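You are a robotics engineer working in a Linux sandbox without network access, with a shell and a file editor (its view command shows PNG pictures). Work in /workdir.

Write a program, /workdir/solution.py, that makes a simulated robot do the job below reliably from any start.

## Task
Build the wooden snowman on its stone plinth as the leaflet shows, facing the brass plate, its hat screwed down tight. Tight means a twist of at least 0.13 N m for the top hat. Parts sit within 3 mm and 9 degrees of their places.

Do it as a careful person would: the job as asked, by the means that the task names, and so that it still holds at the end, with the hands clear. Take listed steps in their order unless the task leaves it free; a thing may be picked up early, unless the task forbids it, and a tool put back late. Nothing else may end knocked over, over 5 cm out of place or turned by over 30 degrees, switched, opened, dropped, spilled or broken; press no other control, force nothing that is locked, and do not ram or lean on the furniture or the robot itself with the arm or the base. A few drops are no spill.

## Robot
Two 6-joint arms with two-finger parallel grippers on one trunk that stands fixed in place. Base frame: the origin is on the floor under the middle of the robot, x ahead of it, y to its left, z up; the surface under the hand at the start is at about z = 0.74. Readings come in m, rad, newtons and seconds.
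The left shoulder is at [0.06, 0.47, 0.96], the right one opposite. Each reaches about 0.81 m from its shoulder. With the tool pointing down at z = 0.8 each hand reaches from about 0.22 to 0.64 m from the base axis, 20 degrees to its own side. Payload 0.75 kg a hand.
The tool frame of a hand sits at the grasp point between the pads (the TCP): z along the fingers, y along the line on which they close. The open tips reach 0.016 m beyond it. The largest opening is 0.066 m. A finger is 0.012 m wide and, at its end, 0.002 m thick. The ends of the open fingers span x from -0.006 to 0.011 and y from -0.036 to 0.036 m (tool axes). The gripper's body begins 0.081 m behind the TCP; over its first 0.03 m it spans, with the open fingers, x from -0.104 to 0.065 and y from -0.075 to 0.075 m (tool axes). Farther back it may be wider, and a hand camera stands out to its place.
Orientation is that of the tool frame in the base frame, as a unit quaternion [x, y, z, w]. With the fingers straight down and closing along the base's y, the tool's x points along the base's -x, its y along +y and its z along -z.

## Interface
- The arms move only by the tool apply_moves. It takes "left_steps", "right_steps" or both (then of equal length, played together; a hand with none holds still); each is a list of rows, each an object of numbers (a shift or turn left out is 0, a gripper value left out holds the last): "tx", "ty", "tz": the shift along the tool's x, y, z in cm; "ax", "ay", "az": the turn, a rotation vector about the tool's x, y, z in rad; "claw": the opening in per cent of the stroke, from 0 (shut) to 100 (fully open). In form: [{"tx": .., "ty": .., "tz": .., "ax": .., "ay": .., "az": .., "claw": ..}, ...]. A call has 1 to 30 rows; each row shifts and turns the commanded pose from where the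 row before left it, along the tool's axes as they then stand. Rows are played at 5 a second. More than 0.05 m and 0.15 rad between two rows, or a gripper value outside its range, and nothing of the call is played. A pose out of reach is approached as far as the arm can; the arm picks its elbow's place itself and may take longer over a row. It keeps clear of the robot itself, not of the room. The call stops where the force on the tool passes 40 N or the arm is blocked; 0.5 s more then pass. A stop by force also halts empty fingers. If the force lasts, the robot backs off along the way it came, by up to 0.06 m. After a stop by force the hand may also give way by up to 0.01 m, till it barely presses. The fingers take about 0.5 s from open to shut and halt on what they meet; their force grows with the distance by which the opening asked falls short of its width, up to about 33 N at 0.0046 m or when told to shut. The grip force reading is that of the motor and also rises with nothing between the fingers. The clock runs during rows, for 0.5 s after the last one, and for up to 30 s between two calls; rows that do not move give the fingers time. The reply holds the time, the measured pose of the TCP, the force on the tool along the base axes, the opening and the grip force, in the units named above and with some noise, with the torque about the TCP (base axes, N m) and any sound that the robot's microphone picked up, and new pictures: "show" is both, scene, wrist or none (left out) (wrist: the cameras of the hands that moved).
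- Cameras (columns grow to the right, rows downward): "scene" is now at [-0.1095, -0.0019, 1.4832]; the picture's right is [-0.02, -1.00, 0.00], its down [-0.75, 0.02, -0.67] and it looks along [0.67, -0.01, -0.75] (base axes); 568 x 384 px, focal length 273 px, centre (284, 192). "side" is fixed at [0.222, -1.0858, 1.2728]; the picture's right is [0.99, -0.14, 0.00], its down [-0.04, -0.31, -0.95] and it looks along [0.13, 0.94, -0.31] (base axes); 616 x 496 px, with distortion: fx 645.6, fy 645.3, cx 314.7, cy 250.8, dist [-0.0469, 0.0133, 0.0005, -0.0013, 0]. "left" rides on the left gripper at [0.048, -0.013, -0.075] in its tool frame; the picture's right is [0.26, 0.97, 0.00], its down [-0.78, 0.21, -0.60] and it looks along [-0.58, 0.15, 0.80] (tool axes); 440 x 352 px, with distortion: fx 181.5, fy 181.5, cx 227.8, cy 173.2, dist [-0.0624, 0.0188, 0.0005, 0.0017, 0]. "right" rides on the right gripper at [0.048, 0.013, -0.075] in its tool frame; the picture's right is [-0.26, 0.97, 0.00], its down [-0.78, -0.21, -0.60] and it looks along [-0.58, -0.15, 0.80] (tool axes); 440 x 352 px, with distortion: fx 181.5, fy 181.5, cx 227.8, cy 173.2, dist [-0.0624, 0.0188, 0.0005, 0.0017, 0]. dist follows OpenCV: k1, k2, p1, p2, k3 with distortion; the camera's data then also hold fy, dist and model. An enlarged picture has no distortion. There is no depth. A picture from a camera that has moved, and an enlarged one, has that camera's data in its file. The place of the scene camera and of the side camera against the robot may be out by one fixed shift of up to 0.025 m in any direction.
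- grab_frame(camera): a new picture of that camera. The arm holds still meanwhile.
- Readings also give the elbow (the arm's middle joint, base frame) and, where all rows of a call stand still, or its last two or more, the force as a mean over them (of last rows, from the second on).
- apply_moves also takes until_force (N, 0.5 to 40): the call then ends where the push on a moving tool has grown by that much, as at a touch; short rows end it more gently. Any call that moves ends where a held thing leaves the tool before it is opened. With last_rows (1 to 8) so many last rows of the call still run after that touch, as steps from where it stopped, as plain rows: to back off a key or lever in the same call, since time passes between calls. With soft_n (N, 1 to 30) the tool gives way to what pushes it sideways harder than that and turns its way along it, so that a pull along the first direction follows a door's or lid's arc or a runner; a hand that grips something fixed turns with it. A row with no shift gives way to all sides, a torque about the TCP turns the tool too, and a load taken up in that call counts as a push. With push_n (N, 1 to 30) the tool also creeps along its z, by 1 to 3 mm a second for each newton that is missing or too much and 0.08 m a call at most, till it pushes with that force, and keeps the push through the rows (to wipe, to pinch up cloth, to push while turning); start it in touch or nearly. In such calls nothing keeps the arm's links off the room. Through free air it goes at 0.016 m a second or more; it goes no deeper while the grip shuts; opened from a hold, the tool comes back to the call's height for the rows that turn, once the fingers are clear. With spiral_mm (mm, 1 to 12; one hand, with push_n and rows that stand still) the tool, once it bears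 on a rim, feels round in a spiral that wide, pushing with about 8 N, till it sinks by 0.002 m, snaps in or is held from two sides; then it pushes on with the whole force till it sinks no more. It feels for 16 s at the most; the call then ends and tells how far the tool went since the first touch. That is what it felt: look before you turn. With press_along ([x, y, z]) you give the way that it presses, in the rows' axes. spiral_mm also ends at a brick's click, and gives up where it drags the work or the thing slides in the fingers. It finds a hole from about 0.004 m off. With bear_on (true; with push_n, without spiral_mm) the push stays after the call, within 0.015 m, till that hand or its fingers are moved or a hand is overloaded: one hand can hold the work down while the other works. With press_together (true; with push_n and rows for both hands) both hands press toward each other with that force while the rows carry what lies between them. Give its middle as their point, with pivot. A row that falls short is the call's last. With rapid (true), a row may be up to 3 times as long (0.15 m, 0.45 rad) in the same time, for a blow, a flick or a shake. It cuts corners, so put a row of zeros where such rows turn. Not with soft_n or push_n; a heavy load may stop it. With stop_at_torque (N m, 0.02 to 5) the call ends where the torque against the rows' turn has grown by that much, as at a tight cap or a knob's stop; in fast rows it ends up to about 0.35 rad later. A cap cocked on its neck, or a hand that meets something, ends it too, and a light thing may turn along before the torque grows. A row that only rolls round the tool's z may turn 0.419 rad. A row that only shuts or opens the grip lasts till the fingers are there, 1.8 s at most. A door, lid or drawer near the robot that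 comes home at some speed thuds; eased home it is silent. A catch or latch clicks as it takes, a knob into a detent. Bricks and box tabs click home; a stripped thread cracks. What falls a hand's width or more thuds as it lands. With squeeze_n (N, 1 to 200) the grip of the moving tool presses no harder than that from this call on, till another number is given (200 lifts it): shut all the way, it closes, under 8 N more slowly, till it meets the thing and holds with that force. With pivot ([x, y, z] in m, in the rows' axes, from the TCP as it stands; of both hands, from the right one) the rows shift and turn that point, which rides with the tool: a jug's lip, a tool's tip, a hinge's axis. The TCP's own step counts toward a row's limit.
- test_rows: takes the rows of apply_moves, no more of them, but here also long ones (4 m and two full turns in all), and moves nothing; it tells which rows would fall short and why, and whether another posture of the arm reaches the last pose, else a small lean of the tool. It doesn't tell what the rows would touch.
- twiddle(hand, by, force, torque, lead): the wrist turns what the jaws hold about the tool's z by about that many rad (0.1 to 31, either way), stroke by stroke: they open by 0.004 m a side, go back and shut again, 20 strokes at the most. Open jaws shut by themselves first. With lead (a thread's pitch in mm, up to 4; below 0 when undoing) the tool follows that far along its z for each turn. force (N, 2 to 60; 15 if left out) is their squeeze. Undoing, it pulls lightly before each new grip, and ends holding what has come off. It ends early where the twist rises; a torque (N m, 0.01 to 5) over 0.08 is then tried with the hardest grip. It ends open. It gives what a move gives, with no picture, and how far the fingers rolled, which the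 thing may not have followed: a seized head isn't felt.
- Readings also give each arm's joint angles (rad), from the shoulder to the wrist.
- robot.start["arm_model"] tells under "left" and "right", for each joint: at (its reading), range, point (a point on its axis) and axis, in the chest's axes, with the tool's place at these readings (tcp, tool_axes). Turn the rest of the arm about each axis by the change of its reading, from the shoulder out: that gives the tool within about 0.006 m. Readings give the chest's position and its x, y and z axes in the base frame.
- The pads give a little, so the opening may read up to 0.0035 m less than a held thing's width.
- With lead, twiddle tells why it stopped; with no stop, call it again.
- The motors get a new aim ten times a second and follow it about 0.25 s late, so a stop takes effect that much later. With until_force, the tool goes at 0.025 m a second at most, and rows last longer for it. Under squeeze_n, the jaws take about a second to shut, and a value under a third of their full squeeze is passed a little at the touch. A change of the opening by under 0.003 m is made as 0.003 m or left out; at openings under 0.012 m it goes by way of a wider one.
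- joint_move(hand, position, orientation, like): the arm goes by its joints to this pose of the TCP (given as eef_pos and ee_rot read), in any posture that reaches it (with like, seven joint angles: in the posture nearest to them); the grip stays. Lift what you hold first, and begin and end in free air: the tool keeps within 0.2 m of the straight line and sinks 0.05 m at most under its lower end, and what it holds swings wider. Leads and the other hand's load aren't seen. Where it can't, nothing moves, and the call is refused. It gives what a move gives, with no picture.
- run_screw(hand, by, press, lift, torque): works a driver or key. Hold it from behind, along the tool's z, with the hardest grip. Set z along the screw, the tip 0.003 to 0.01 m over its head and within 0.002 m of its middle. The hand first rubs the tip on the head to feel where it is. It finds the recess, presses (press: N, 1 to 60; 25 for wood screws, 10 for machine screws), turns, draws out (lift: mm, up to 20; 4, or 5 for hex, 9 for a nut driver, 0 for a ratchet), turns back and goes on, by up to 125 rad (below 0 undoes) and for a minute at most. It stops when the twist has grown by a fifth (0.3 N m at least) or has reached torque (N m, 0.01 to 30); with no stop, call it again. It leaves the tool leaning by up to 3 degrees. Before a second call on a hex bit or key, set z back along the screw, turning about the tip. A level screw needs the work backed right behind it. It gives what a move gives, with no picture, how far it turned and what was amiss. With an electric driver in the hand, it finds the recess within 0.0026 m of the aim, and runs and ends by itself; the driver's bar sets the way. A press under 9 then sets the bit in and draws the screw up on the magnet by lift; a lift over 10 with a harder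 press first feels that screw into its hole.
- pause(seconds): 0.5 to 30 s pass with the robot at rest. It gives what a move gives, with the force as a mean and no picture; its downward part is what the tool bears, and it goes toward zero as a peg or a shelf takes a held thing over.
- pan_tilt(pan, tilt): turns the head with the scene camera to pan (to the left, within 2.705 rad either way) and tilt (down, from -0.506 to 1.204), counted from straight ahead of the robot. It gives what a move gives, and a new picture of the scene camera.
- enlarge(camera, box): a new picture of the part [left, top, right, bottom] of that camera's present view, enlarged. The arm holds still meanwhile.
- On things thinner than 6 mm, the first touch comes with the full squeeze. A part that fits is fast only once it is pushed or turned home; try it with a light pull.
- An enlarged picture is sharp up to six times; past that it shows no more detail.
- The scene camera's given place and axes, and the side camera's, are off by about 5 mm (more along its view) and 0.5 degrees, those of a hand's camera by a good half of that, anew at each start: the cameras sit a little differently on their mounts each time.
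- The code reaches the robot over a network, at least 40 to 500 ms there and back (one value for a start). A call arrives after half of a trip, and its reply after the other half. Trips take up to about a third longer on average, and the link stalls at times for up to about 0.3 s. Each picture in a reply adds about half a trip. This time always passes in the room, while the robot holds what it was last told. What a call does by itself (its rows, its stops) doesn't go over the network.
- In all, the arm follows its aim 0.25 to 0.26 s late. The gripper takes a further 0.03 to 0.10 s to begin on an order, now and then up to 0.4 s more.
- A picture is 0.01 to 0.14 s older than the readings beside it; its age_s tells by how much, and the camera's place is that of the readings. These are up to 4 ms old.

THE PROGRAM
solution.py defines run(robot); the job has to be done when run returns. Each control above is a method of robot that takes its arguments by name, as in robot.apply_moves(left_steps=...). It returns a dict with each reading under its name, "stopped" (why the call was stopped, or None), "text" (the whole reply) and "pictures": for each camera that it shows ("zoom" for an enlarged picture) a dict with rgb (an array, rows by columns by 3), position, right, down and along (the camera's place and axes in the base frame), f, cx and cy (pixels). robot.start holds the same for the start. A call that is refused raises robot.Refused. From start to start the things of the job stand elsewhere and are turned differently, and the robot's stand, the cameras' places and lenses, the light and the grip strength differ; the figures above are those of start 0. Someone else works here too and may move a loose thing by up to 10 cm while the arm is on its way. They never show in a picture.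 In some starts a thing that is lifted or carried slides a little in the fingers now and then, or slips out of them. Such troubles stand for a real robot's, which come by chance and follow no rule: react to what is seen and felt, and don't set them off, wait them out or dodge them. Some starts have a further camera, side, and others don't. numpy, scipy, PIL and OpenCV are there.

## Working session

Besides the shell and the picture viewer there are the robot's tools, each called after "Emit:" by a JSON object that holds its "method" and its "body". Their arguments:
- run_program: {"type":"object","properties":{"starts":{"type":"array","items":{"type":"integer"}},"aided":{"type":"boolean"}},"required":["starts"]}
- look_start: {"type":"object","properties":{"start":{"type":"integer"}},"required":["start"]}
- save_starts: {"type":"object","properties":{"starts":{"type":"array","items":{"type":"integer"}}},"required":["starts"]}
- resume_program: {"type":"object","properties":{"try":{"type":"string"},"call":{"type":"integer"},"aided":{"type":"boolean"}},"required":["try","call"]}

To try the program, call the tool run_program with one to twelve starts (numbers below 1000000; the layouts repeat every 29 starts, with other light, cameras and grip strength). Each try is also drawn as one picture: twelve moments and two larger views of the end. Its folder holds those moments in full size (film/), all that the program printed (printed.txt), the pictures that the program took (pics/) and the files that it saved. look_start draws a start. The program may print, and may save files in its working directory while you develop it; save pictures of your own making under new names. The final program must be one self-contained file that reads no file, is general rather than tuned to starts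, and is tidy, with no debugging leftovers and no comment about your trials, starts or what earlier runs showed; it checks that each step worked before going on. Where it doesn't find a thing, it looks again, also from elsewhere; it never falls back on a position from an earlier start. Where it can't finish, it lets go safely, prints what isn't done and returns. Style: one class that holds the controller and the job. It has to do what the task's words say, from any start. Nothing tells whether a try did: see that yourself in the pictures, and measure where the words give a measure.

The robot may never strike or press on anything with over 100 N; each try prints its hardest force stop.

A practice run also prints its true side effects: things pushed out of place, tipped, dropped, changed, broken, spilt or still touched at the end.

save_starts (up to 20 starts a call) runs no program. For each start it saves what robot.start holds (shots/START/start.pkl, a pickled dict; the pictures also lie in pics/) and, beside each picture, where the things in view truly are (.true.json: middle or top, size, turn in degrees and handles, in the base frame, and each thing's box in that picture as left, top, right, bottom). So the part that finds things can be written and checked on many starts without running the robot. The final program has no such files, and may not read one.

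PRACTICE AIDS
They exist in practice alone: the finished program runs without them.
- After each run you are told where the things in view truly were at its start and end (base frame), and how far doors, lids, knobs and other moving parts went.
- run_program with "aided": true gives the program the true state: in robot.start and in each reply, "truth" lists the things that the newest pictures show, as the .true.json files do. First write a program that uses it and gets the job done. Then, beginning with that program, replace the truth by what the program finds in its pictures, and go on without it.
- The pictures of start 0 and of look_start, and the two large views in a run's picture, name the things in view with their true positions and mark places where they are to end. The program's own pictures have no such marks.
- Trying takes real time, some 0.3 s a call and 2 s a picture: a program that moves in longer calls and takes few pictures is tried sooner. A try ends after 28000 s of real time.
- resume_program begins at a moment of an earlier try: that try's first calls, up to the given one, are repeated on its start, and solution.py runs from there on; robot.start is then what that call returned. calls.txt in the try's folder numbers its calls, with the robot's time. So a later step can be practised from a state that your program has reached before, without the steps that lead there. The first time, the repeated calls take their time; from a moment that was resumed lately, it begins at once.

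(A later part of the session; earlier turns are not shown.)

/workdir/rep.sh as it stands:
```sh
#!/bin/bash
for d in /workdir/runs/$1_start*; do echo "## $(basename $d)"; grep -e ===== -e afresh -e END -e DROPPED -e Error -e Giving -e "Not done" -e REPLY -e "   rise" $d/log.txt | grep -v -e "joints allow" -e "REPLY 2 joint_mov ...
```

Emit:
{"method": "run_program", "body": {"starts": [87,88,90,92,94,96,98,99,101,103,104,106]}}

```text
start 87: the program ran to its end; ended at 2656 s after 2122 calls; force stops 0; side effects: none; picture: runs/050_start87/film.png
truly, at the start (base frame, m): stone plinth middle [0.437, 0.054, 0.834], turned 61.0 degrees; large snowball middle [0.28, 0.221, 0.766], turned -107.0 degrees; buttoned snowball middle [0.358, 0.317, 0.762], turned 147.0 degrees; snowman head middle [0.444, 0.25, 0.758], turned -66.0 degrees; scarf ring middle [0.493, 0.322, 0.744], turned 54.0 degrees; earmuff band middle [0.446, -0.178, 0.783], turned -96.0 degrees; carrot nose middle [0.321, -0.129, 0.788], turned -96.0 degrees; mitten arm middle [0.4, -0.137, 0.784], turned -96.0 degrees; mitten arm middle [0.392, -0.207, 0.784], turned -96.0 degrees; toy broom middle [0.502, -0.149, 0.806], turned -96.0 degrees; tall fir tree middle [0.496, -0.218, 0.798], turned -96.0 degrees; top hat middle [0.523, 0.221, 0.756], turned -116.0 degrees; trimmings block middle [0.421, -0.175, 0.771], turned -96.0 degrees; leaflet middle [0.699, -0.068, 0.873], turned -78.0 degrees
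truly, at the end (base frame, m): stone plinth middle [0.437, 0.054, 0.834], turned 61.0 degrees; large snowball middle [0.425, 0.06, 0.798], turned -27.0 degrees; buttoned snowball middle [0.425, 0.06, 0.845], turned 63.0 degrees; snowman head middle [0.425, 0.06, 0.894], turned 63.0 degrees; scarf ring middle [0.425, 0.06, 0.871], turned 153.0 degrees; earmuff band middle [0.425, 0.06, 0.9], turned -120.0 degrees; carrot nose middle [0.453, 0.046, 0.899], turned 69.0 degrees; mitten arm middle [0.407, 0.026, 0.866], turned 57.0 degrees; mitten arm middle [0.443, 0.094, 0.866], turned 60.0 degrees; toy broom middle [0.434, -0.022, 0.814], turned -89.0 degrees; tall fir tree middle [0.5, 0.097, 0.806], turned -108.0 degrees; top hat middle [0.425, 0.061, 0.932], turned -124.0 degrees; big white pom-pom middle [0.53, -0.507, 0.778], turned -90.0 degrees; big green pom-pom middle [0.53, -0.573, 0.778], turned -90.0 degrees; big red pom-pom middle [0.595, -0.507, 0.778], turned -90.0 degrees; big white pom-pom middle [0.595, -0.573, 0.778], turned -90.0 degrees

start 88: the program ran to its end; ended at 1401 s after 771 calls; force stops 0; side effects: none; picture: runs/050_start88/film.png
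truly, at the start (base frame, m): stone plinth middle [0.416, -0.114, 0.834], turned -176.0 degrees; large snowball middle [0.333, 0.01, 0.766], turned 178.0 degrees; buttoned snowball middle [0.365, 0.085, 0.762], turned -81.0 degrees; snowman head middle [0.329, 0.209, 0.758], turned 9.0 degrees; scarf ring middle [0.399, 0.188, 0.744], turned 123.0 degrees; earmuff band middle [0.446, -0.31, 0.783], turned -81.0 degrees; carrot nose middle [0.312, -0.297, 0.788], turned -81.0 degrees; mitten arm middle [0.39, -0.284, 0.784], turned -81.0 degrees; mitten arm middle [0.401, -0.353, 0.784], turned -81.0 degrees; toy broom middle [0.492, -0.268, 0.806], turned -81.0 degrees; tall fir tree middle [0.505, -0.336, 0.798], turned -81.0 degrees; top hat middle [0.496, 0.06, 0.756], turned 51.0 degrees; trimmings block middle [0.42, -0.315, 0.771], turned -81.0 degrees; leaflet middle [0.683, -0.089, 0.873], turned -94.0 degrees
truly, at the end (base frame, m): stone plinth middle [0.416, -0.115, 0.834], turned -177.0 degrees; large snowball middle [0.417, -0.129, 0.798], turned -87.0 degrees; buttoned snowball middle [0.417, -0.129, 0.845], turned -177.0 degrees; snowman head middle [0.417, -0.129, 0.894], turned -178.0 degrees; scarf ring middle [0.417, -0.129, 0.871], turned -177.0 degrees; earmuff band middle [0.417, -0.129, 0.9], turned -178.0 degrees; carrot nose middle [0.416, -0.097, 0.899], turned -175.0 degrees; mitten arm middle [0.455, -0.128, 0.866], turned -170.0 degrees; mitten arm middle [0.379, -0.132, 0.866], turned 179.0 degrees; toy broom middle [0.484, -0.076, 0.814], turned -102.0 degrees; tall fir tree middle [0.347, -0.084, 0.806], turned -28.0 degrees; top hat middle [0.417, -0.129, 0.932], turned -34.0 degrees; trimmings block middle [0.419, -0.315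, 0.771], turned -81.0 degrees; big white pom-pom middle [0.53, -0.657, 0.778], turned -90.0 degrees

start 90: the program ran to its end; ended at 1444 s after 800 calls; force stops 0; side effects: none; picture: runs/050_start90/film.png
truly, at the start (base frame, m): stone plinth middle [0.304, 0.054, 0.834], turned -107.0 degrees; large snowball middle [0.369, 0.303, 0.766], turned 71.0 degrees; buttoned snowball middle [0.474, 0.246, 0.762], turned -30.0 degrees; snowman head middle [0.468, 0.166, 0.758], turned 30.0 degrees; scarf ring middle [0.332, 0.214, 0.744], turned -99.0 degrees; earmuff band middle [0.383, -0.178, 0.783], turned -106.0 degrees; carrot nose middle [0.267, -0.109, 0.788], turned -106.0 degrees; mitten arm middle [0.343, -0.13, 0.784], turned -106.0 degrees; mitten arm middle [0.324, -0.198, 0.784], turned -106.0 degrees; toy broom middle [0.442, -0.159, 0.806], turned -106.0 degrees; tall fir tree middle [0.425, -0.226, 0.798], turned -106.0 degrees; top hat middle [0.241, 0.249, 0.756], turned 83.0 degrees; trimmings block middle [0.358, -0.171, 0.771], turned -106.0 degrees; leaflet middle [0.625, -0.026, 0.873], turned -94.0 degrees
truly, at the end (base frame, m): stone plinth middle [0.304, 0.054, 0.834], turned -107.0 degrees; large snowball middle [0.318, 0.049, 0.798], turned 73.0 degrees; buttoned snowball middle [0.318, 0.049, 0.845], turned -108.0 degrees; snowman head middle [0.318, 0.049, 0.894], turned -108.0 degrees; scarf ring middle [0.318, 0.049, 0.871], turned 72.0 degrees; earmuff band middle [0.317, 0.049, 0.9], turned -109.0 degrees; carrot nose middle [0.288, 0.059, 0.899], turned -111.0 degrees; mitten arm middle [0.329, 0.086, 0.866], turned -111.0 degrees; mitten arm middle [0.305, 0.013, 0.866], turned -105.0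 degrees; toy broom middle [0.291, 0.127, 0.814], turned -32.0 degrees; tall fir tree middle [0.252, -0.001, 0.806], turned -18.0 degrees; top hat middle [0.318, 0.049, 0.932], turned 130.0 degrees; big white pom-pom middle [0.48, -0.507, 0.778], turned -90.0 degrees; big green pom-pom middle [0.48, -0.573, 0.778], turned -90.0 degrees; big red pom-pom middle [0.545, -0.507, 0.778], turned -90.0 degrees; big white pom-pom middle [0.545, -0.573, 0.778], turned -90.0 degrees

start 92: the program ran to its end; ended at 751 s after 427 calls; force stops 0; side effects: snow nose is still touched; picture: runs/050_start92/film.png
truly, at the start (base frame, m): stone plinth middle [0.387, 0.125, 0.834], turned -82.0 degrees; large snowball middle [0.417, 0.283, 0.766], turned 93.0 degrees; buttoned snowball middle [0.265, 0.359, 0.762], turned -91.0 degrees; snowman head middle [0.532, 0.084, 0.758], turned 82.0 degrees; scarf ring middle [0.278, 0.287, 0.744], turned 105.0 degrees; earmuff band middle [0.363, -0.113, 0.783], turned -86.0 degrees; carrot nose middle [0.23, -0.088, 0.788], turned -86.0 degrees; mitten arm middle [0.309, -0.082, 0.784], turned -86.0 degrees; mitten arm middle [0.314, -0.152, 0.784], turned -86.0 degrees; toy broom middle [0.412, -0.075, 0.806], turned -86.0 degrees; tall fir tree middle [0.419, -0.144, 0.798], turned -86.0 degrees; top hat middle [0.58, 0.381, 0.756], turned -91.0 degrees; trimmings block middle [0.337, -0.115, 0.771], turned -86.0 degrees; big white pom-pom middle [0.53, -0.457, 0.778], turned -90.0 degrees; leaflet middle [0.712, 0.021, 0.873], turned -94.0 degrees; big red pom-pom middle [0.595, -0.457, 0.778], turned -90.0 degrees
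truly, at the end (base frame, m): stone plinth middle [0.387, 0.125, 0.834], turned -82.0 degrees; large snowball middle [0.401, 0.127, 0.798], turned 98.0 degrees; buttoned snowball middle [0.401, 0.126, 0.845], turned -82.0 degrees; snowman head middle [0.401, 0.126, 0.894], turned -82.0 degrees; scarf ring middle [0.401, 0.127, 0.871], turned -82.0 degrees; earmuff band middle [0.362, -0.112, 0.783], turned -86.0 degrees; carrot nose middle [0.373, 0.471, 1.149], turned -147.0 degrees; mitten arm middle [0.309, -0.081, 0.784], turned -86.0 degrees; mitten arm middle [0.314, -0.151, 0.784], turned -86.0 degrees; toy broom middle [0.411, -0.075, 0.806], turned -86.0 degrees; tall fir tree middle [0.419, -0.144, 0.798], turned -86.0 degrees; top hat middle [0.58, 0.381, 0.756], turned -91.0 degrees; big white pom-pom middle [0.53, -0.457, 0.778], turned -90.0 degrees; big green pom-pom middle [0.53, -0.523, 0.778], turned -90.0 degrees; big red pom-pom middle [0.595, -0.457, 0.778], turned -90.0 degrees; big white pom-pom middle [0.595, -0.523, 0.778], turned -90.0 degrees

start 94: the program ran to its end; ended at 1836 s after 1089 calls; force stops 0; side effects: none; picture: runs/050_start94/film.png
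truly, at the start (base frame, m): stone plinth middle [0.423, 0.073, 0.834], turned -85.0 degrees; large snowball middle [0.334, 0.248, 0.766], turned 17.0 degrees; buttoned snowball middle [0.506, 0.253, 0.762], turned 26.0 degrees; snowman head middle [0.562, 0.14, 0.758], turned 57.0 degrees; scarf ring middle [0.515, 0.345, 0.744], turned -85.0 degrees; earmuff band middle [0.464, -0.185, 0.783], turned -75.0 degrees; carrot nose middle [0.329, -0.185, 0.788], turned -75.0 degrees; mitten arm middle [0.406, -0.164, 0.784], turned -75.0 degrees; mitten arm middle [0.424, -0.232, 0.784], turned -75.0 degrees; toy broom middle [0.506, -0.139, 0.806], turned -75.0 degrees; tall fir tree middle [0.526, -0.205, 0.798], turned -75.0 degrees; top hat middle [0.578, 0.02, 0.756], turned 125.0 degrees; trimmings block middle [0.439, -0.192, 0.771], turned -75.0 degrees; leaflet middle [0.758, 0.104, 0.873], turned -89.0 degrees
truly, at the end (base frame, m): stone plinth middle [0.422, 0.074, 0.834], turned -87.0 degrees; large snowball middle [0.436, 0.075, 0.798], turned 3.0 degrees; buttoned snowball middle [0.436, 0.074, 0.845], turned -89.0 degrees; snowman head middle [0.436, 0.074, 0.894], turned -89.0 degrees; scarf ring middle [0.436, 0.074, 0.871], turned 1.0 degrees; earmuff band middle [0.436, 0.074, 0.9], turned -89.0 degrees; carrot nose middle [0.405, 0.074, 0.899], turned -95.0 degrees; mitten arm middle [0.435, 0.113, 0.866], turned -77.0 degrees; mitten arm middle [0.438, 0.036, 0.866], turned -80.0 degrees; toy broom middle [0.386, 0.139, 0.814], turned 3.0 degrees; tall fir tree middle [0.392, 0.004, 0.806], turned 48.0 degrees; top hat middle [0.436, 0.074, 0.932], turned 58.0 degrees; big white pom-pom middle [0.58, -0.507, 0.778], turned -90.0 degrees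; big green pom-pom middle [0.58, -0.573, 0.778], turned -90.0 degrees

start 96: the program ran to its end; ended at 1740 s after 949 calls; force stops 0; side effects: none; picture: runs/050_start96/film.png
truly, at the start (base frame, m): stone plinth middle [0.363, 0.113, 0.834], turned -76.0 degrees; large snowball middle [0.415, 0.4, 0.766], turned -172.0 degrees; buttoned snowball middle [0.281, 0.383, 0.762], turned -9.0 degrees; snowman head middle [0.516, 0.19, 0.758], turned -17.0 degrees; scarf ring middle [0.415, 0.276, 0.744], turned 92.0 degrees; earmuff band middle [0.389, -0.106, 0.783], turned -70.0 degrees; carrot nose middle [0.255, -0.118, 0.788], turned -70.0 degrees; mitten arm middle [0.329, -0.091, 0.784], turned -70.0 degrees; mitten arm middle [0.354, -0.157, 0.784], turned -70.0 degrees; toy broom middle [0.426, -0.057, 0.806], turned -70.0 degrees; tall fir tree middle [0.452, -0.121, 0.798], turned -70.0 degrees; top hat middle [0.622, 0.255, 0.756], turned 131.0 degrees; trimmings block middle [0.365, -0.115, 0.771], turned -70.0 degrees; leaflet middle [0.692, -0.017, 0.873], turned -83.0 degrees
truly, at the end (base frame, m): stone plinth middle [0.363, 0.113, 0.834], turned -76.0 degrees; large snowball middle [0.377, 0.116, 0.798], turned -167.0 degrees; buttoned snowball middle [0.377, 0.116, 0.845], turned -76.0 degrees; snowman head middle [0.377, 0.116, 0.894], turned -77.0 degrees; scarf ring middle [0.377, 0.116, 0.871], turned -77.0 degrees; earmuff band middle [0.377, 0.116, 0.9], turned -77.0 degrees; carrot nose middle [0.347, 0.109, 0.899], turned -94.0 degrees; mitten arm middle [0.368, 0.154, 0.866], turned -85.0 degrees; mitten arm middle [0.387, 0.079, 0.866], turned -75.0 degrees; toy broom middle [0.314, 0.173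, 0.814], turned -155.0 degrees; tall fir tree middle [0.347, 0.038, 0.806], turned 59.0 degrees; top hat middle [0.377, 0.116, 0.932], turned 31.0 degrees; big white pom-pom middle [0.53, -0.457, 0.778], turned -90.0 degrees; big green pom-pom middle [0.53, -0.523, 0.778], turned -90.0 degrees; big red pom-pom middle [0.595, -0.457, 0.778], turned -90.0 degrees; big white pom-pom middle [0.595, -0.523, 0.778], turned -90.0 degrees

start 98: the program ran to its end; ended at 1267 s after 958 calls; force stops 0; side effects: none; picture: runs/050_start98/film.png
truly, at the start (base frame, m): stone plinth middle [0.429, 0.042, 0.834], turned -96.0 degrees; large snowball middle [0.445, 0.217, 0.766], turned 98.0 degrees; buttoned snowball middle [0.353, 0.224, 0.762], turned 76.0 degrees; snowman head middle [0.586, 0.227, 0.758], turned -113.0 degrees; scarf ring middle [0.464, 0.317, 0.744], turned -92.0 degrees; earmuff band middle [0.447, -0.157, 0.783], turned -81.0 degrees; carrot nose middle [0.312, -0.144, 0.788], turned -80.0 degrees; mitten arm middle [0.391, -0.131, 0.784], turned -81.0 degrees; mitten arm middle [0.402, -0.2, 0.784], turned -81.0 degrees; toy broom middle [0.492, -0.115, 0.806], turned -80.0 degrees; tall fir tree middle [0.506, -0.183, 0.798], turned -81.0 degrees; top hat middle [0.553, -0.013, 0.756], turned -111.0 degrees; trimmings block middle [0.421, -0.161, 0.771], turned -81.0 degrees
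truly, at the end (base frame, m): stone plinth middle [0.429, 0.042, 0.834], turned -96.0 degrees; large snowball middle [0.443, 0.04, 0.798], turned 84.0 degrees; buttoned snowball middle [0.442, 0.041, 0.845], turned -94.0 degrees; snowman head middle [0.442, 0.041, 0.894], turned -94.0 degrees; scarf ring middle [0.442, 0.041, 0.871], turned -4.0 degrees; earmuff band middle [0.447, -0.155, 0.783], turned -82.0 degrees; carrot nose middle [0.411, 0.043, 0.899], turned -97.0 degrees; mitten arm middle [0.444, 0.08, 0.866], turned -105.0 degrees; mitten arm middle [0.458, -0.008, 0.778], turned 170.0 degrees; toy broom middle [0.492, -0.113, 0.806], turned -82.0 degrees; tall fir tree middle [0.506, -0.181, 0.798], turned -82.0 degrees; top hat middle [0.314, 0.328, 0.756], turned 161.0 degrees; big white pom-pom middle [0.58, -0.507, 0.778], turned -90.0 degrees; big green pom-pom middle [0.58, -0.573, 0.778], turned -90.0 degrees

start 99: the program ran to its end; ended at 1771 s after 950 calls; force stops 0; side effects: none; picture: runs/050_start99/film.png
truly, at the start (base frame, m): stone plinth middle [0.371, 0.11, 0.834], turned -5.0 degrees; large snowball middle [0.327, 0.265, 0.766], turned -44.0 degrees; buttoned snowball middle [0.427, 0.328, 0.762], turned 64.0 degrees; snowman head middle [0.548, 0.11, 0.758], turned -66.0 degrees; scarf ring middle [0.512, 0.33, 0.744], turned -143.0 degrees; earmuff band middle [0.376, -0.07, 0.783], turned -88.0 degrees; carrot nose middle [0.244, -0.04, 0.788], turned -88.0 degrees; mitten arm middle [0.324, -0.037, 0.784], turned -88.0 degrees; mitten arm middle [0.327, -0.107, 0.784], turned -88.0 degrees; toy broom middle [0.426, -0.033, 0.806], turned -88.0 degrees; tall fir tree middle [0.431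, -0.102, 0.798], turned -88.0 degrees; top hat middle [0.535, 0.237, 0.756], turned 113.0 degrees; trimmings block middle [0.35, -0.071, 0.771], turned -88.0 degrees
truly, at the end (base frame, m): stone plinth middle [0.371, 0.11, 0.834], turned -5.0 degrees; large snowball middle [0.372, 0.125, 0.798], turned 86.0 degrees; buttoned snowball middle [0.372, 0.124, 0.845], turned -6.0 degrees; snowman head middle [0.372, 0.124, 0.894], turned -6.0 degrees; scarf ring middle [0.372, 0.124, 0.871], turned 84.0 degrees; earmuff band middle [0.372, 0.124, 0.9], turned 175.0 degrees; carrot nose middle [0.369, 0.093, 0.899], turned -6.0 degrees; mitten arm middle [0.334, 0.128, 0.866], turned -4.0 degrees; mitten arm middle [0.411, 0.121, 0.866], turned -7.0 degrees; toy broom middle [0.301, 0.082, 0.814], turned -94.0 degrees; tall fir tree middle [0.436, 0.071, 0.806], turned 86.0 degrees; top hat middle [0.372, 0.124, 0.932], turned 66.0 degrees; big white pom-pom middle [0.53, -0.457, 0.778], turned -90.0 degrees; big green pom-pom middle [0.53, -0.523, 0.778], turned -90.0 degrees; big red pom-pom middle [0.595, -0.457, 0.778], turned -90.0 degrees; big white pom-pom middle [0.595, -0.523, 0.778], turned -90.0 degrees

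start 101: the program ran to its end; ended at 1518 s after 885 calls; force stops 0; side effects: none; picture: runs/050_start101/film.png
truly, at the start (base frame, m): stone plinth middle [0.397, 0.069, 0.834], turned -177.0 degrees; large snowball middle [0.378, 0.252, 0.766], turned 24.0 degrees; buttoned snowball middle [0.425, 0.37, 0.762], turned 93.0 degrees; snowman head middle [0.564, 0.226, 0.758], turned 110.0 degrees; scarf ring middle [0.464, 0.297, 0.744], turned 58.0 degrees; earmuff band middle [0.354, -0.105, 0.783], turned -95.0 degrees; carrot nose middle [0.227, -0.058, 0.788], turned -95.0 degrees; mitten arm middle [0.306, -0.065, 0.784], turned -95.0 degrees; mitten arm middle [0.3, -0.135, 0.784], turned -95.0 degrees; toy broom middle [0.409, -0.075, 0.806], turned -95.0 degrees; tall fir tree middle [0.405, -0.144, 0.798], turned -95.0 degrees; top hat middle [0.545, 0.315, 0.756], turned 83.0 degrees; trimmings block middle [0.328, -0.102, 0.771], turned -95.0 degrees
truly, at the end (base frame, m): stone plinth middle [0.397, 0.069, 0.834], turned -177.0 degrees; large snowball middle [0.399, 0.055, 0.798], turned 3.0 degrees; buttoned snowball middle [0.399, 0.055, 0.845], turned -177.0 degrees; snowman head middle [0.398, 0.055, 0.894], turned -178.0 degrees; scarf ring middle [0.399, 0.055, 0.871], turned -87.0 degrees; earmuff band middle [0.399, 0.055, 0.9], turned 2.0 degrees; carrot nose middle [0.397, 0.086, 0.899], turned 180.0 degrees; mitten arm middle [0.437, 0.058, 0.866], turned -166.0 degrees; mitten arm middle [0.36, 0.054, 0.866], turned -173.0 degrees; toy broom middle [0.464, 0.108, 0.814], turned -179.0 degrees; tall fir tree middle [0.328, 0.099, 0.806], turned -56.0 degrees; top hat middle [0.398, 0.055, 0.932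], turned 58.0 degrees; big white pom-pom middle [0.53, -0.457, 0.778], turned -90.0 degrees; big green pom-pom middle [0.53, -0.523, 0.778], turned -90.0 degrees; big red pom-pom middle [0.595, -0.457, 0.778], turned -90.0 degrees; big white pom-pom middle [0.595, -0.523, 0.778], turned -90.0 degrees

start 103: the program ran to its end; ended at 1438 s after 806 calls; force stops 0; side effects: none; picture: runs/050_start103/film.png
truly, at the start (base frame, m): stone plinth middle [0.415, 0.049, 0.834], turned -7.0 degrees; large snowball middle [0.535, 0.27, 0.766], turned -134.0 degrees; buttoned snowball middle [0.257, 0.202, 0.762], turned -10.0 degrees; snowman head middle [0.429, 0.222, 0.758], turned -130.0 degrees; scarf ring middle [0.531, 0.169, 0.744], turned 177.0 degrees; earmuff band middle [0.39, -0.175, 0.783], turned -103.0 degrees; carrot nose middle [0.27, -0.112, 0.788], turned -103.0 degrees; mitten arm middle [0.347, -0.13, 0.784], turned -103.0 degrees; mitten arm middle [0.332, -0.198, 0.784], turned -103.0 degrees; toy broom middle [0.448, -0.153, 0.806], turned -103.0 degrees; tall fir tree middle [0.435, -0.221, 0.798], turned -103.0 degrees; top hat middle [0.336, 0.207, 0.756], turned -5.0 degrees; trimmings block middle [0.364, -0.169, 0.771], turned -103.0 degrees; leaflet middle [0.712, 0.064, 0.873], turned -95.0 degrees
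truly, at the end (base frame, m): stone plinth middle [0.415, 0.049, 0.834], turned -7.0 degrees; large snowball middle [0.417, 0.063, 0.798], turned 173.0 degrees; buttoned snowball middle [0.417, 0.063, 0.845], turned -6.0 degrees; snowman head middle [0.417, 0.063, 0.894], turned -7.0 degrees; scarf ring middle [0.417, 0.063, 0.871], turned 173.0 degrees; earmuff band middle [0.417, 0.063, 0.9], turned -8.0 degrees; carrot nose middle [0.412, 0.032, 0.899], turned 10.0 degrees; mitten arm middle [0.378, 0.069, 0.866], turned -3.0 degrees; mitten arm middle [0.455, 0.06, 0.866], turned -6.0 degrees; toy broom middle [0.344, 0.025, 0.814], turned -68.0 degrees; tall fir tree middle [0.478, 0.007, 0.806], turned 9.0 degrees; top hat middle [0.416, 0.063, 0.932], turned 69.0 degrees; big white pom-pom middle [0.53, -0.557, 0.778], turned -90.0 degrees; big green pom-pom middle [0.53, -0.623, 0.778], turned -90.0 degrees; big red pom-pom middle [0.595, -0.557, 0.778], turned -90.0 degrees

start 104: the program ran to its end; ended at 1721 s after 1061 calls; force stops 1, the hardest at 40 N; side effects: none; picture: runs/050_start104/film.png
truly, at the start (base frame, m): stone plinth middle [0.456, 0.063, 0.834], turned 11.0 degrees; large snowball middle [0.397, 0.211, 0.766], turned -62.0 degrees; buttoned snowball middle [0.565, 0.266, 0.762], turned 41.0 degrees; snowman head middle [0.474, 0.211, 0.758], turned 4.0 degrees; scarf ring middle [0.485, 0.308, 0.744], turned 146.0 degrees; earmuff band middle [0.429, -0.161, 0.783], turned -103.0 degrees; carrot nose middle [0.31, -0.097, 0.788], turned -103.0 degrees; mitten arm middle [0.387, -0.115, 0.784], turned -103.0 degrees; mitten arm middle [0.371, -0.183, 0.784], turned -103.0 degrees; toy broom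 middle [0.487, -0.14, 0.806], turned -103.0 degrees; tall fir tree middle [0.473, -0.208, 0.798], turned -103.0 degrees; top hat middle [0.385, 0.304, 0.756], turned 117.0 degrees; trimmings block middle [0.403, -0.155, 0.771], turned -103.0 degrees
truly, at the end (base frame, m): stone plinth middle [0.456, 0.063, 0.834], turned 11.0 degrees; large snowball middle [0.454, 0.077, 0.798], turned -169.0 degrees; buttoned snowball middle [0.453, 0.077, 0.845], turned 9.0 degrees; snowman head middle [0.453, 0.077, 0.894], turned 11.0 degrees; scarf ring middle [0.453, 0.077, 0.871], turned -171.0 degrees; earmuff band middle [0.453, 0.077, 0.9], turned -169.0 degrees; carrot nose middle [0.459, 0.046, 0.899], turned 24.0 degrees; mitten arm middle [0.416, 0.07, 0.866], turned 0.0 degrees; mitten arm middle [0.491, 0.084, 0.866], turned 12.0 degrees; toy broom middle [0.396, 0.017, 0.814], turned -178.0 degrees; tall fir tree middle [0.529, 0.043, 0.806], turned -4.0 degrees; top hat middle [0.453, 0.077, 0.932], turned -34.0 degrees; big white pom-pom middle [0.58, -0.507, 0.778], turned -90.0 degrees; big green pom-pom middle [0.58, -0.573, 0.778], turned -90.0 degrees

start 106: the program ran to its end; ended at 1830 s after 848 calls; force stops 0; side effects: none; picture: runs/050_start106/film.png
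truly, at the start (base frame, m): stone plinth middle [0.388, 0.102, 0.834], turned -86.0 degrees; large snowball middle [0.356, 0.268, 0.766], turned -108.0 degrees; buttoned snowball middle [0.342, 0.376, 0.762], turned 121.0 degrees; snowman head middle [0.538, 0.199, 0.758], turned 165.0 degrees; scarf ring middle [0.435, 0.39, 0.744], turned -107.0 degrees; earmuff band middle [0.377, -0.141, 0.783], turned -99.0 degrees; carrot nose middle [0.253, -0.087, 0.788], turned -99.0 degrees; mitten arm middle [0.332, -0.099, 0.784], turned -99.0 degrees; mitten arm middle [0.321, -0.168, 0.784], turned -99.0 degrees; toy broom middle [0.433, -0.116, 0.806], turned -99.0 degrees; tall fir tree middle [0.425, -0.184, 0.798], turned -99.0 degrees; top hat middle [0.484, 0.284, 0.756], turned -39.0 degrees; trimmings block middle [0.351, -0.137, 0.771], turned -99.0 degrees; leaflet middle [0.685, 0.161, 0.873], turned -88.0 degrees
truly, at the end (base frame, m): stone plinth middle [0.388, 0.102, 0.834], turned -86.0 degrees; large snowball middle [0.402, 0.102, 0.798], turned -86.0 degrees; buttoned snowball middle [0.402, 0.103, 0.845], turned -87.0 degrees; snowman head middle [0.402, 0.103, 0.894], turned -87.0 degrees; scarf ring middle [0.402, 0.103, 0.871], turned 93.0 degrees; earmuff band middle [0.402, 0.103, 0.9], turned -87.0 degrees; carrot nose middle [0.371, 0.101, 0.899], turned -105.0 degrees; mitten arm middle [0.399, 0.141, 0.866], turned -92.0 degrees; mitten arm middle [0.405, 0.065, 0.866], turned -82.0 degrees; toy broom middle [0.349, 0.166, 0.814], turned -177.0 degrees; tall fir tree middle [0.358, 0.032, 0.806], turned -42.0 degrees; top hat middle [0.402, 0.103, 0.932], turned 17.0 degrees; big white pom-pom middle [0.53, -0.457, 0.778], turned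 -90.0 degrees; big green pom-pom middle [0.53, -0.523, 0.778], turned -90.0 degrees; big red pom-pom middle [0.595, -0.457, 0.778], turned -90.0 degrees; big white pom-pom middle [0.595, -0.523, 0.778], turned -90.0 degrees
```

```bash
cd /workdir && ./rep.sh 050 | grep -v MEND
```

```text
## 050_start101
large@29 buttoned@71 
   !! the buttoned ball does not go in.
scarf@180 head@220 nose@258 
left@338 right@386 
earmuffs@514 hat@553 
      rise 0.12746202235499648
      rise 0.532995035932016
tree@681 broom@725 
   END 1762.2907037734985 885 [] True
   pokes missed: 8
## 050_start103
large@29 buttoned@75 
scarf@130 head@174 nose@213 left@261 right@347 earmuffs@411 hat@447 
      rise 0.38790031677702186
tree@601 
broom@652 
   END 1686.209811449051 806 [] True
   pokes missed: 3
## 050_start104
large@33 buttoned@75 scarf@121 
head@180 nose@237 
     REPLY 239 joint_move stops so far: 1, the hardest at 40 N
left@288 
   !! the left arm does not go in.
right@568 earmuffs@654 
   !! the block is not where it was.
hat@705 
      rise 0.3442591569828699
tree@882 broom@928 
   END 1890.529863834381 1061 [] True
   pokes missed: 13
## 050_start106
large@29 buttoned@71 scarf@111 head@147 nose@187 left@233 right@277 earmuffs@367 hat@401 
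      rise 0.16232391482505476
      rise 0.2446266164735533
broom@519 tree@577 
   END 1905.181168794632 848 [] True
   pokes missed: 0
## 050_start87
large@33 buttoned@75 scarf@113 head@153 nose@187 left@233 
right@410 earmuffs@501 hat@535 
      rise 0.2763938690053495
tree@727 
   !! the tree is not where it was.
   !! the tree does not go in.
   !! the tree does not go in.
   !! the tree does not go in.
   !! the tree is not where it was.
   !! the tree is not where it was.
   !! the tree is not where it was.
   !! the tree does not go in.
broom@1961 
   END 2962.26847243309 2122 [] True
   pokes missed: 79
## 050_start88
large@29 buttoned@75 scarf@119 head@166 nose@236 
left@302 right@354 earmuffs@410 hat@443 
      rise 0.25795338629762066
broom@559 
tree@681 
   END 1684.7744402885437 771 [] True
   pokes missed: 2
## 050_start90
large@33 buttoned@77 scarf@121 head@163 nose@204 left@247 right@321 earmuffs@452 hat@489 
      rise 0.2561962679697263
broom@610 tree@701 
   END 1693.3896050453186 800 [] True
   pokes missed: 0
## 050_start92
large@27 buttoned@67 
   !! the buttoned ball is not where it was.
scarf@124 head@166 nose@201 
   !! the nose is not where it was.
   !! no place for the nose.
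   !! no place for the nose.
   !! no place for the nose.
   !! no place for the nose.
   !! no place for the nose.
   !! no place for the nose.
   !! no place for the nose.
   !! no place for the nose.
   !! no place for the nose.
   !! no place for the nose.
   !! no place for the nose.
   Giving up: no place for the nose.
   !! no room to put the nose down.
   !! no room to put the nose down.
   !! no room to put the nose down.
   !! no room to put the nose down.
   !! no room to put the nose down.
   !! no room to put the nose down.
   !! no room to put the nose down.
   !! no room to put the nose down.
   !! no room to put the nose down.
   !! no room to put the nose down.
   !! no room to put the nose down.
   !! no room to put the nose down.
   Giving up: no room to put the nose down.
   Not done: nose not in place; left arm not in place; right arm not in place; earmuffs not in place; hat not in place; tree not in place; broom not in p
   END 1171.94535946846 427 ['nose', 'left arm', 'right arm', 'earmuffs', 'hat', 'tree', 'broom'] False
   pokes missed: 0
## 050_start94
large@27 buttoned@69 scarf@117 
   !! the scarf is not where it was.
head@180 
nose@235 left@282 right@330 earmuffs@504 
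hat@554 
      rise 0.1873711510641346
      rise 0.36381615938004336
broom@756 
   !! the broom does not go in.
tree@974 
   END 1969.378814458847 1089 [] True
   pokes missed: 14
## 050_start96
large@29 buttoned@92 scarf@135 head@177 nose@219 left@270 
right@324 
earmuffs@612 hat@650 
   !! the plinth is not where it was.
      rise 0.21637622770756865
broom@770 tree@824 
   END 1857.0455303192139 949 [] True
   pokes missed: 2
## 050_start98
large@55 
buttoned@116 
scarf@193 
   !! the scarf is not where it was.
head@271 
nose@330 
left@533 
   !! the left arm is not where it was.
right@606 
   !! the left arm is not where it was.
   !! the left arm is not where it was.
   !! the left arm is not where it was.
   !! the left arm is not where it was.
   !! the left arm is not where it was.
   !! the left arm is not where it was.
   !! the left arm is not where it was.
   !! the left arm is not where it was.
   !! the left arm lies otherwise than it did.
   !! the left arm lies otherwise than it did.
   !! the left arm is not where it was.
   !! the left arm is not where it was.
   !! no hand can look there.
   !! no hand can look there.
   !! no hand can look there.
   !! no hand can look there.
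   !! no hand can look there.
   !! no hand can look there.
   !! no hand can look there.
   !! no hand can look there.
   !! no hand can look there.
   !! no hand can look there.
   !! no hand can look there.
   !! no hand can look there.
   Giving up: no hand can look there.
   Not done: left arm not in place; earmuffs not in place; hat not in place; tree not in place; broom not in place; hat not screwed tight.
   END 1683.2129242420197 958 ['left arm', 'earmuffs', 'hat', 'tree', 'broom'] False
   pokes missed: 14
## 050_start99
large@27 buttoned@82 scarf@124 
   !! the scarf does not go in.
head@237 nose@270 left@319 
right@377 earmuffs@444 hat@491 
      rise 0.3054245302707078
tree@606 
   !! the right arm was stopped: stopped in row 4 (right hand): the held thing left the tool; the commanded pose is now the measured one.
broom@794 
   END 1957.0039145946503 950 [] True
   pokes missed: 5
```

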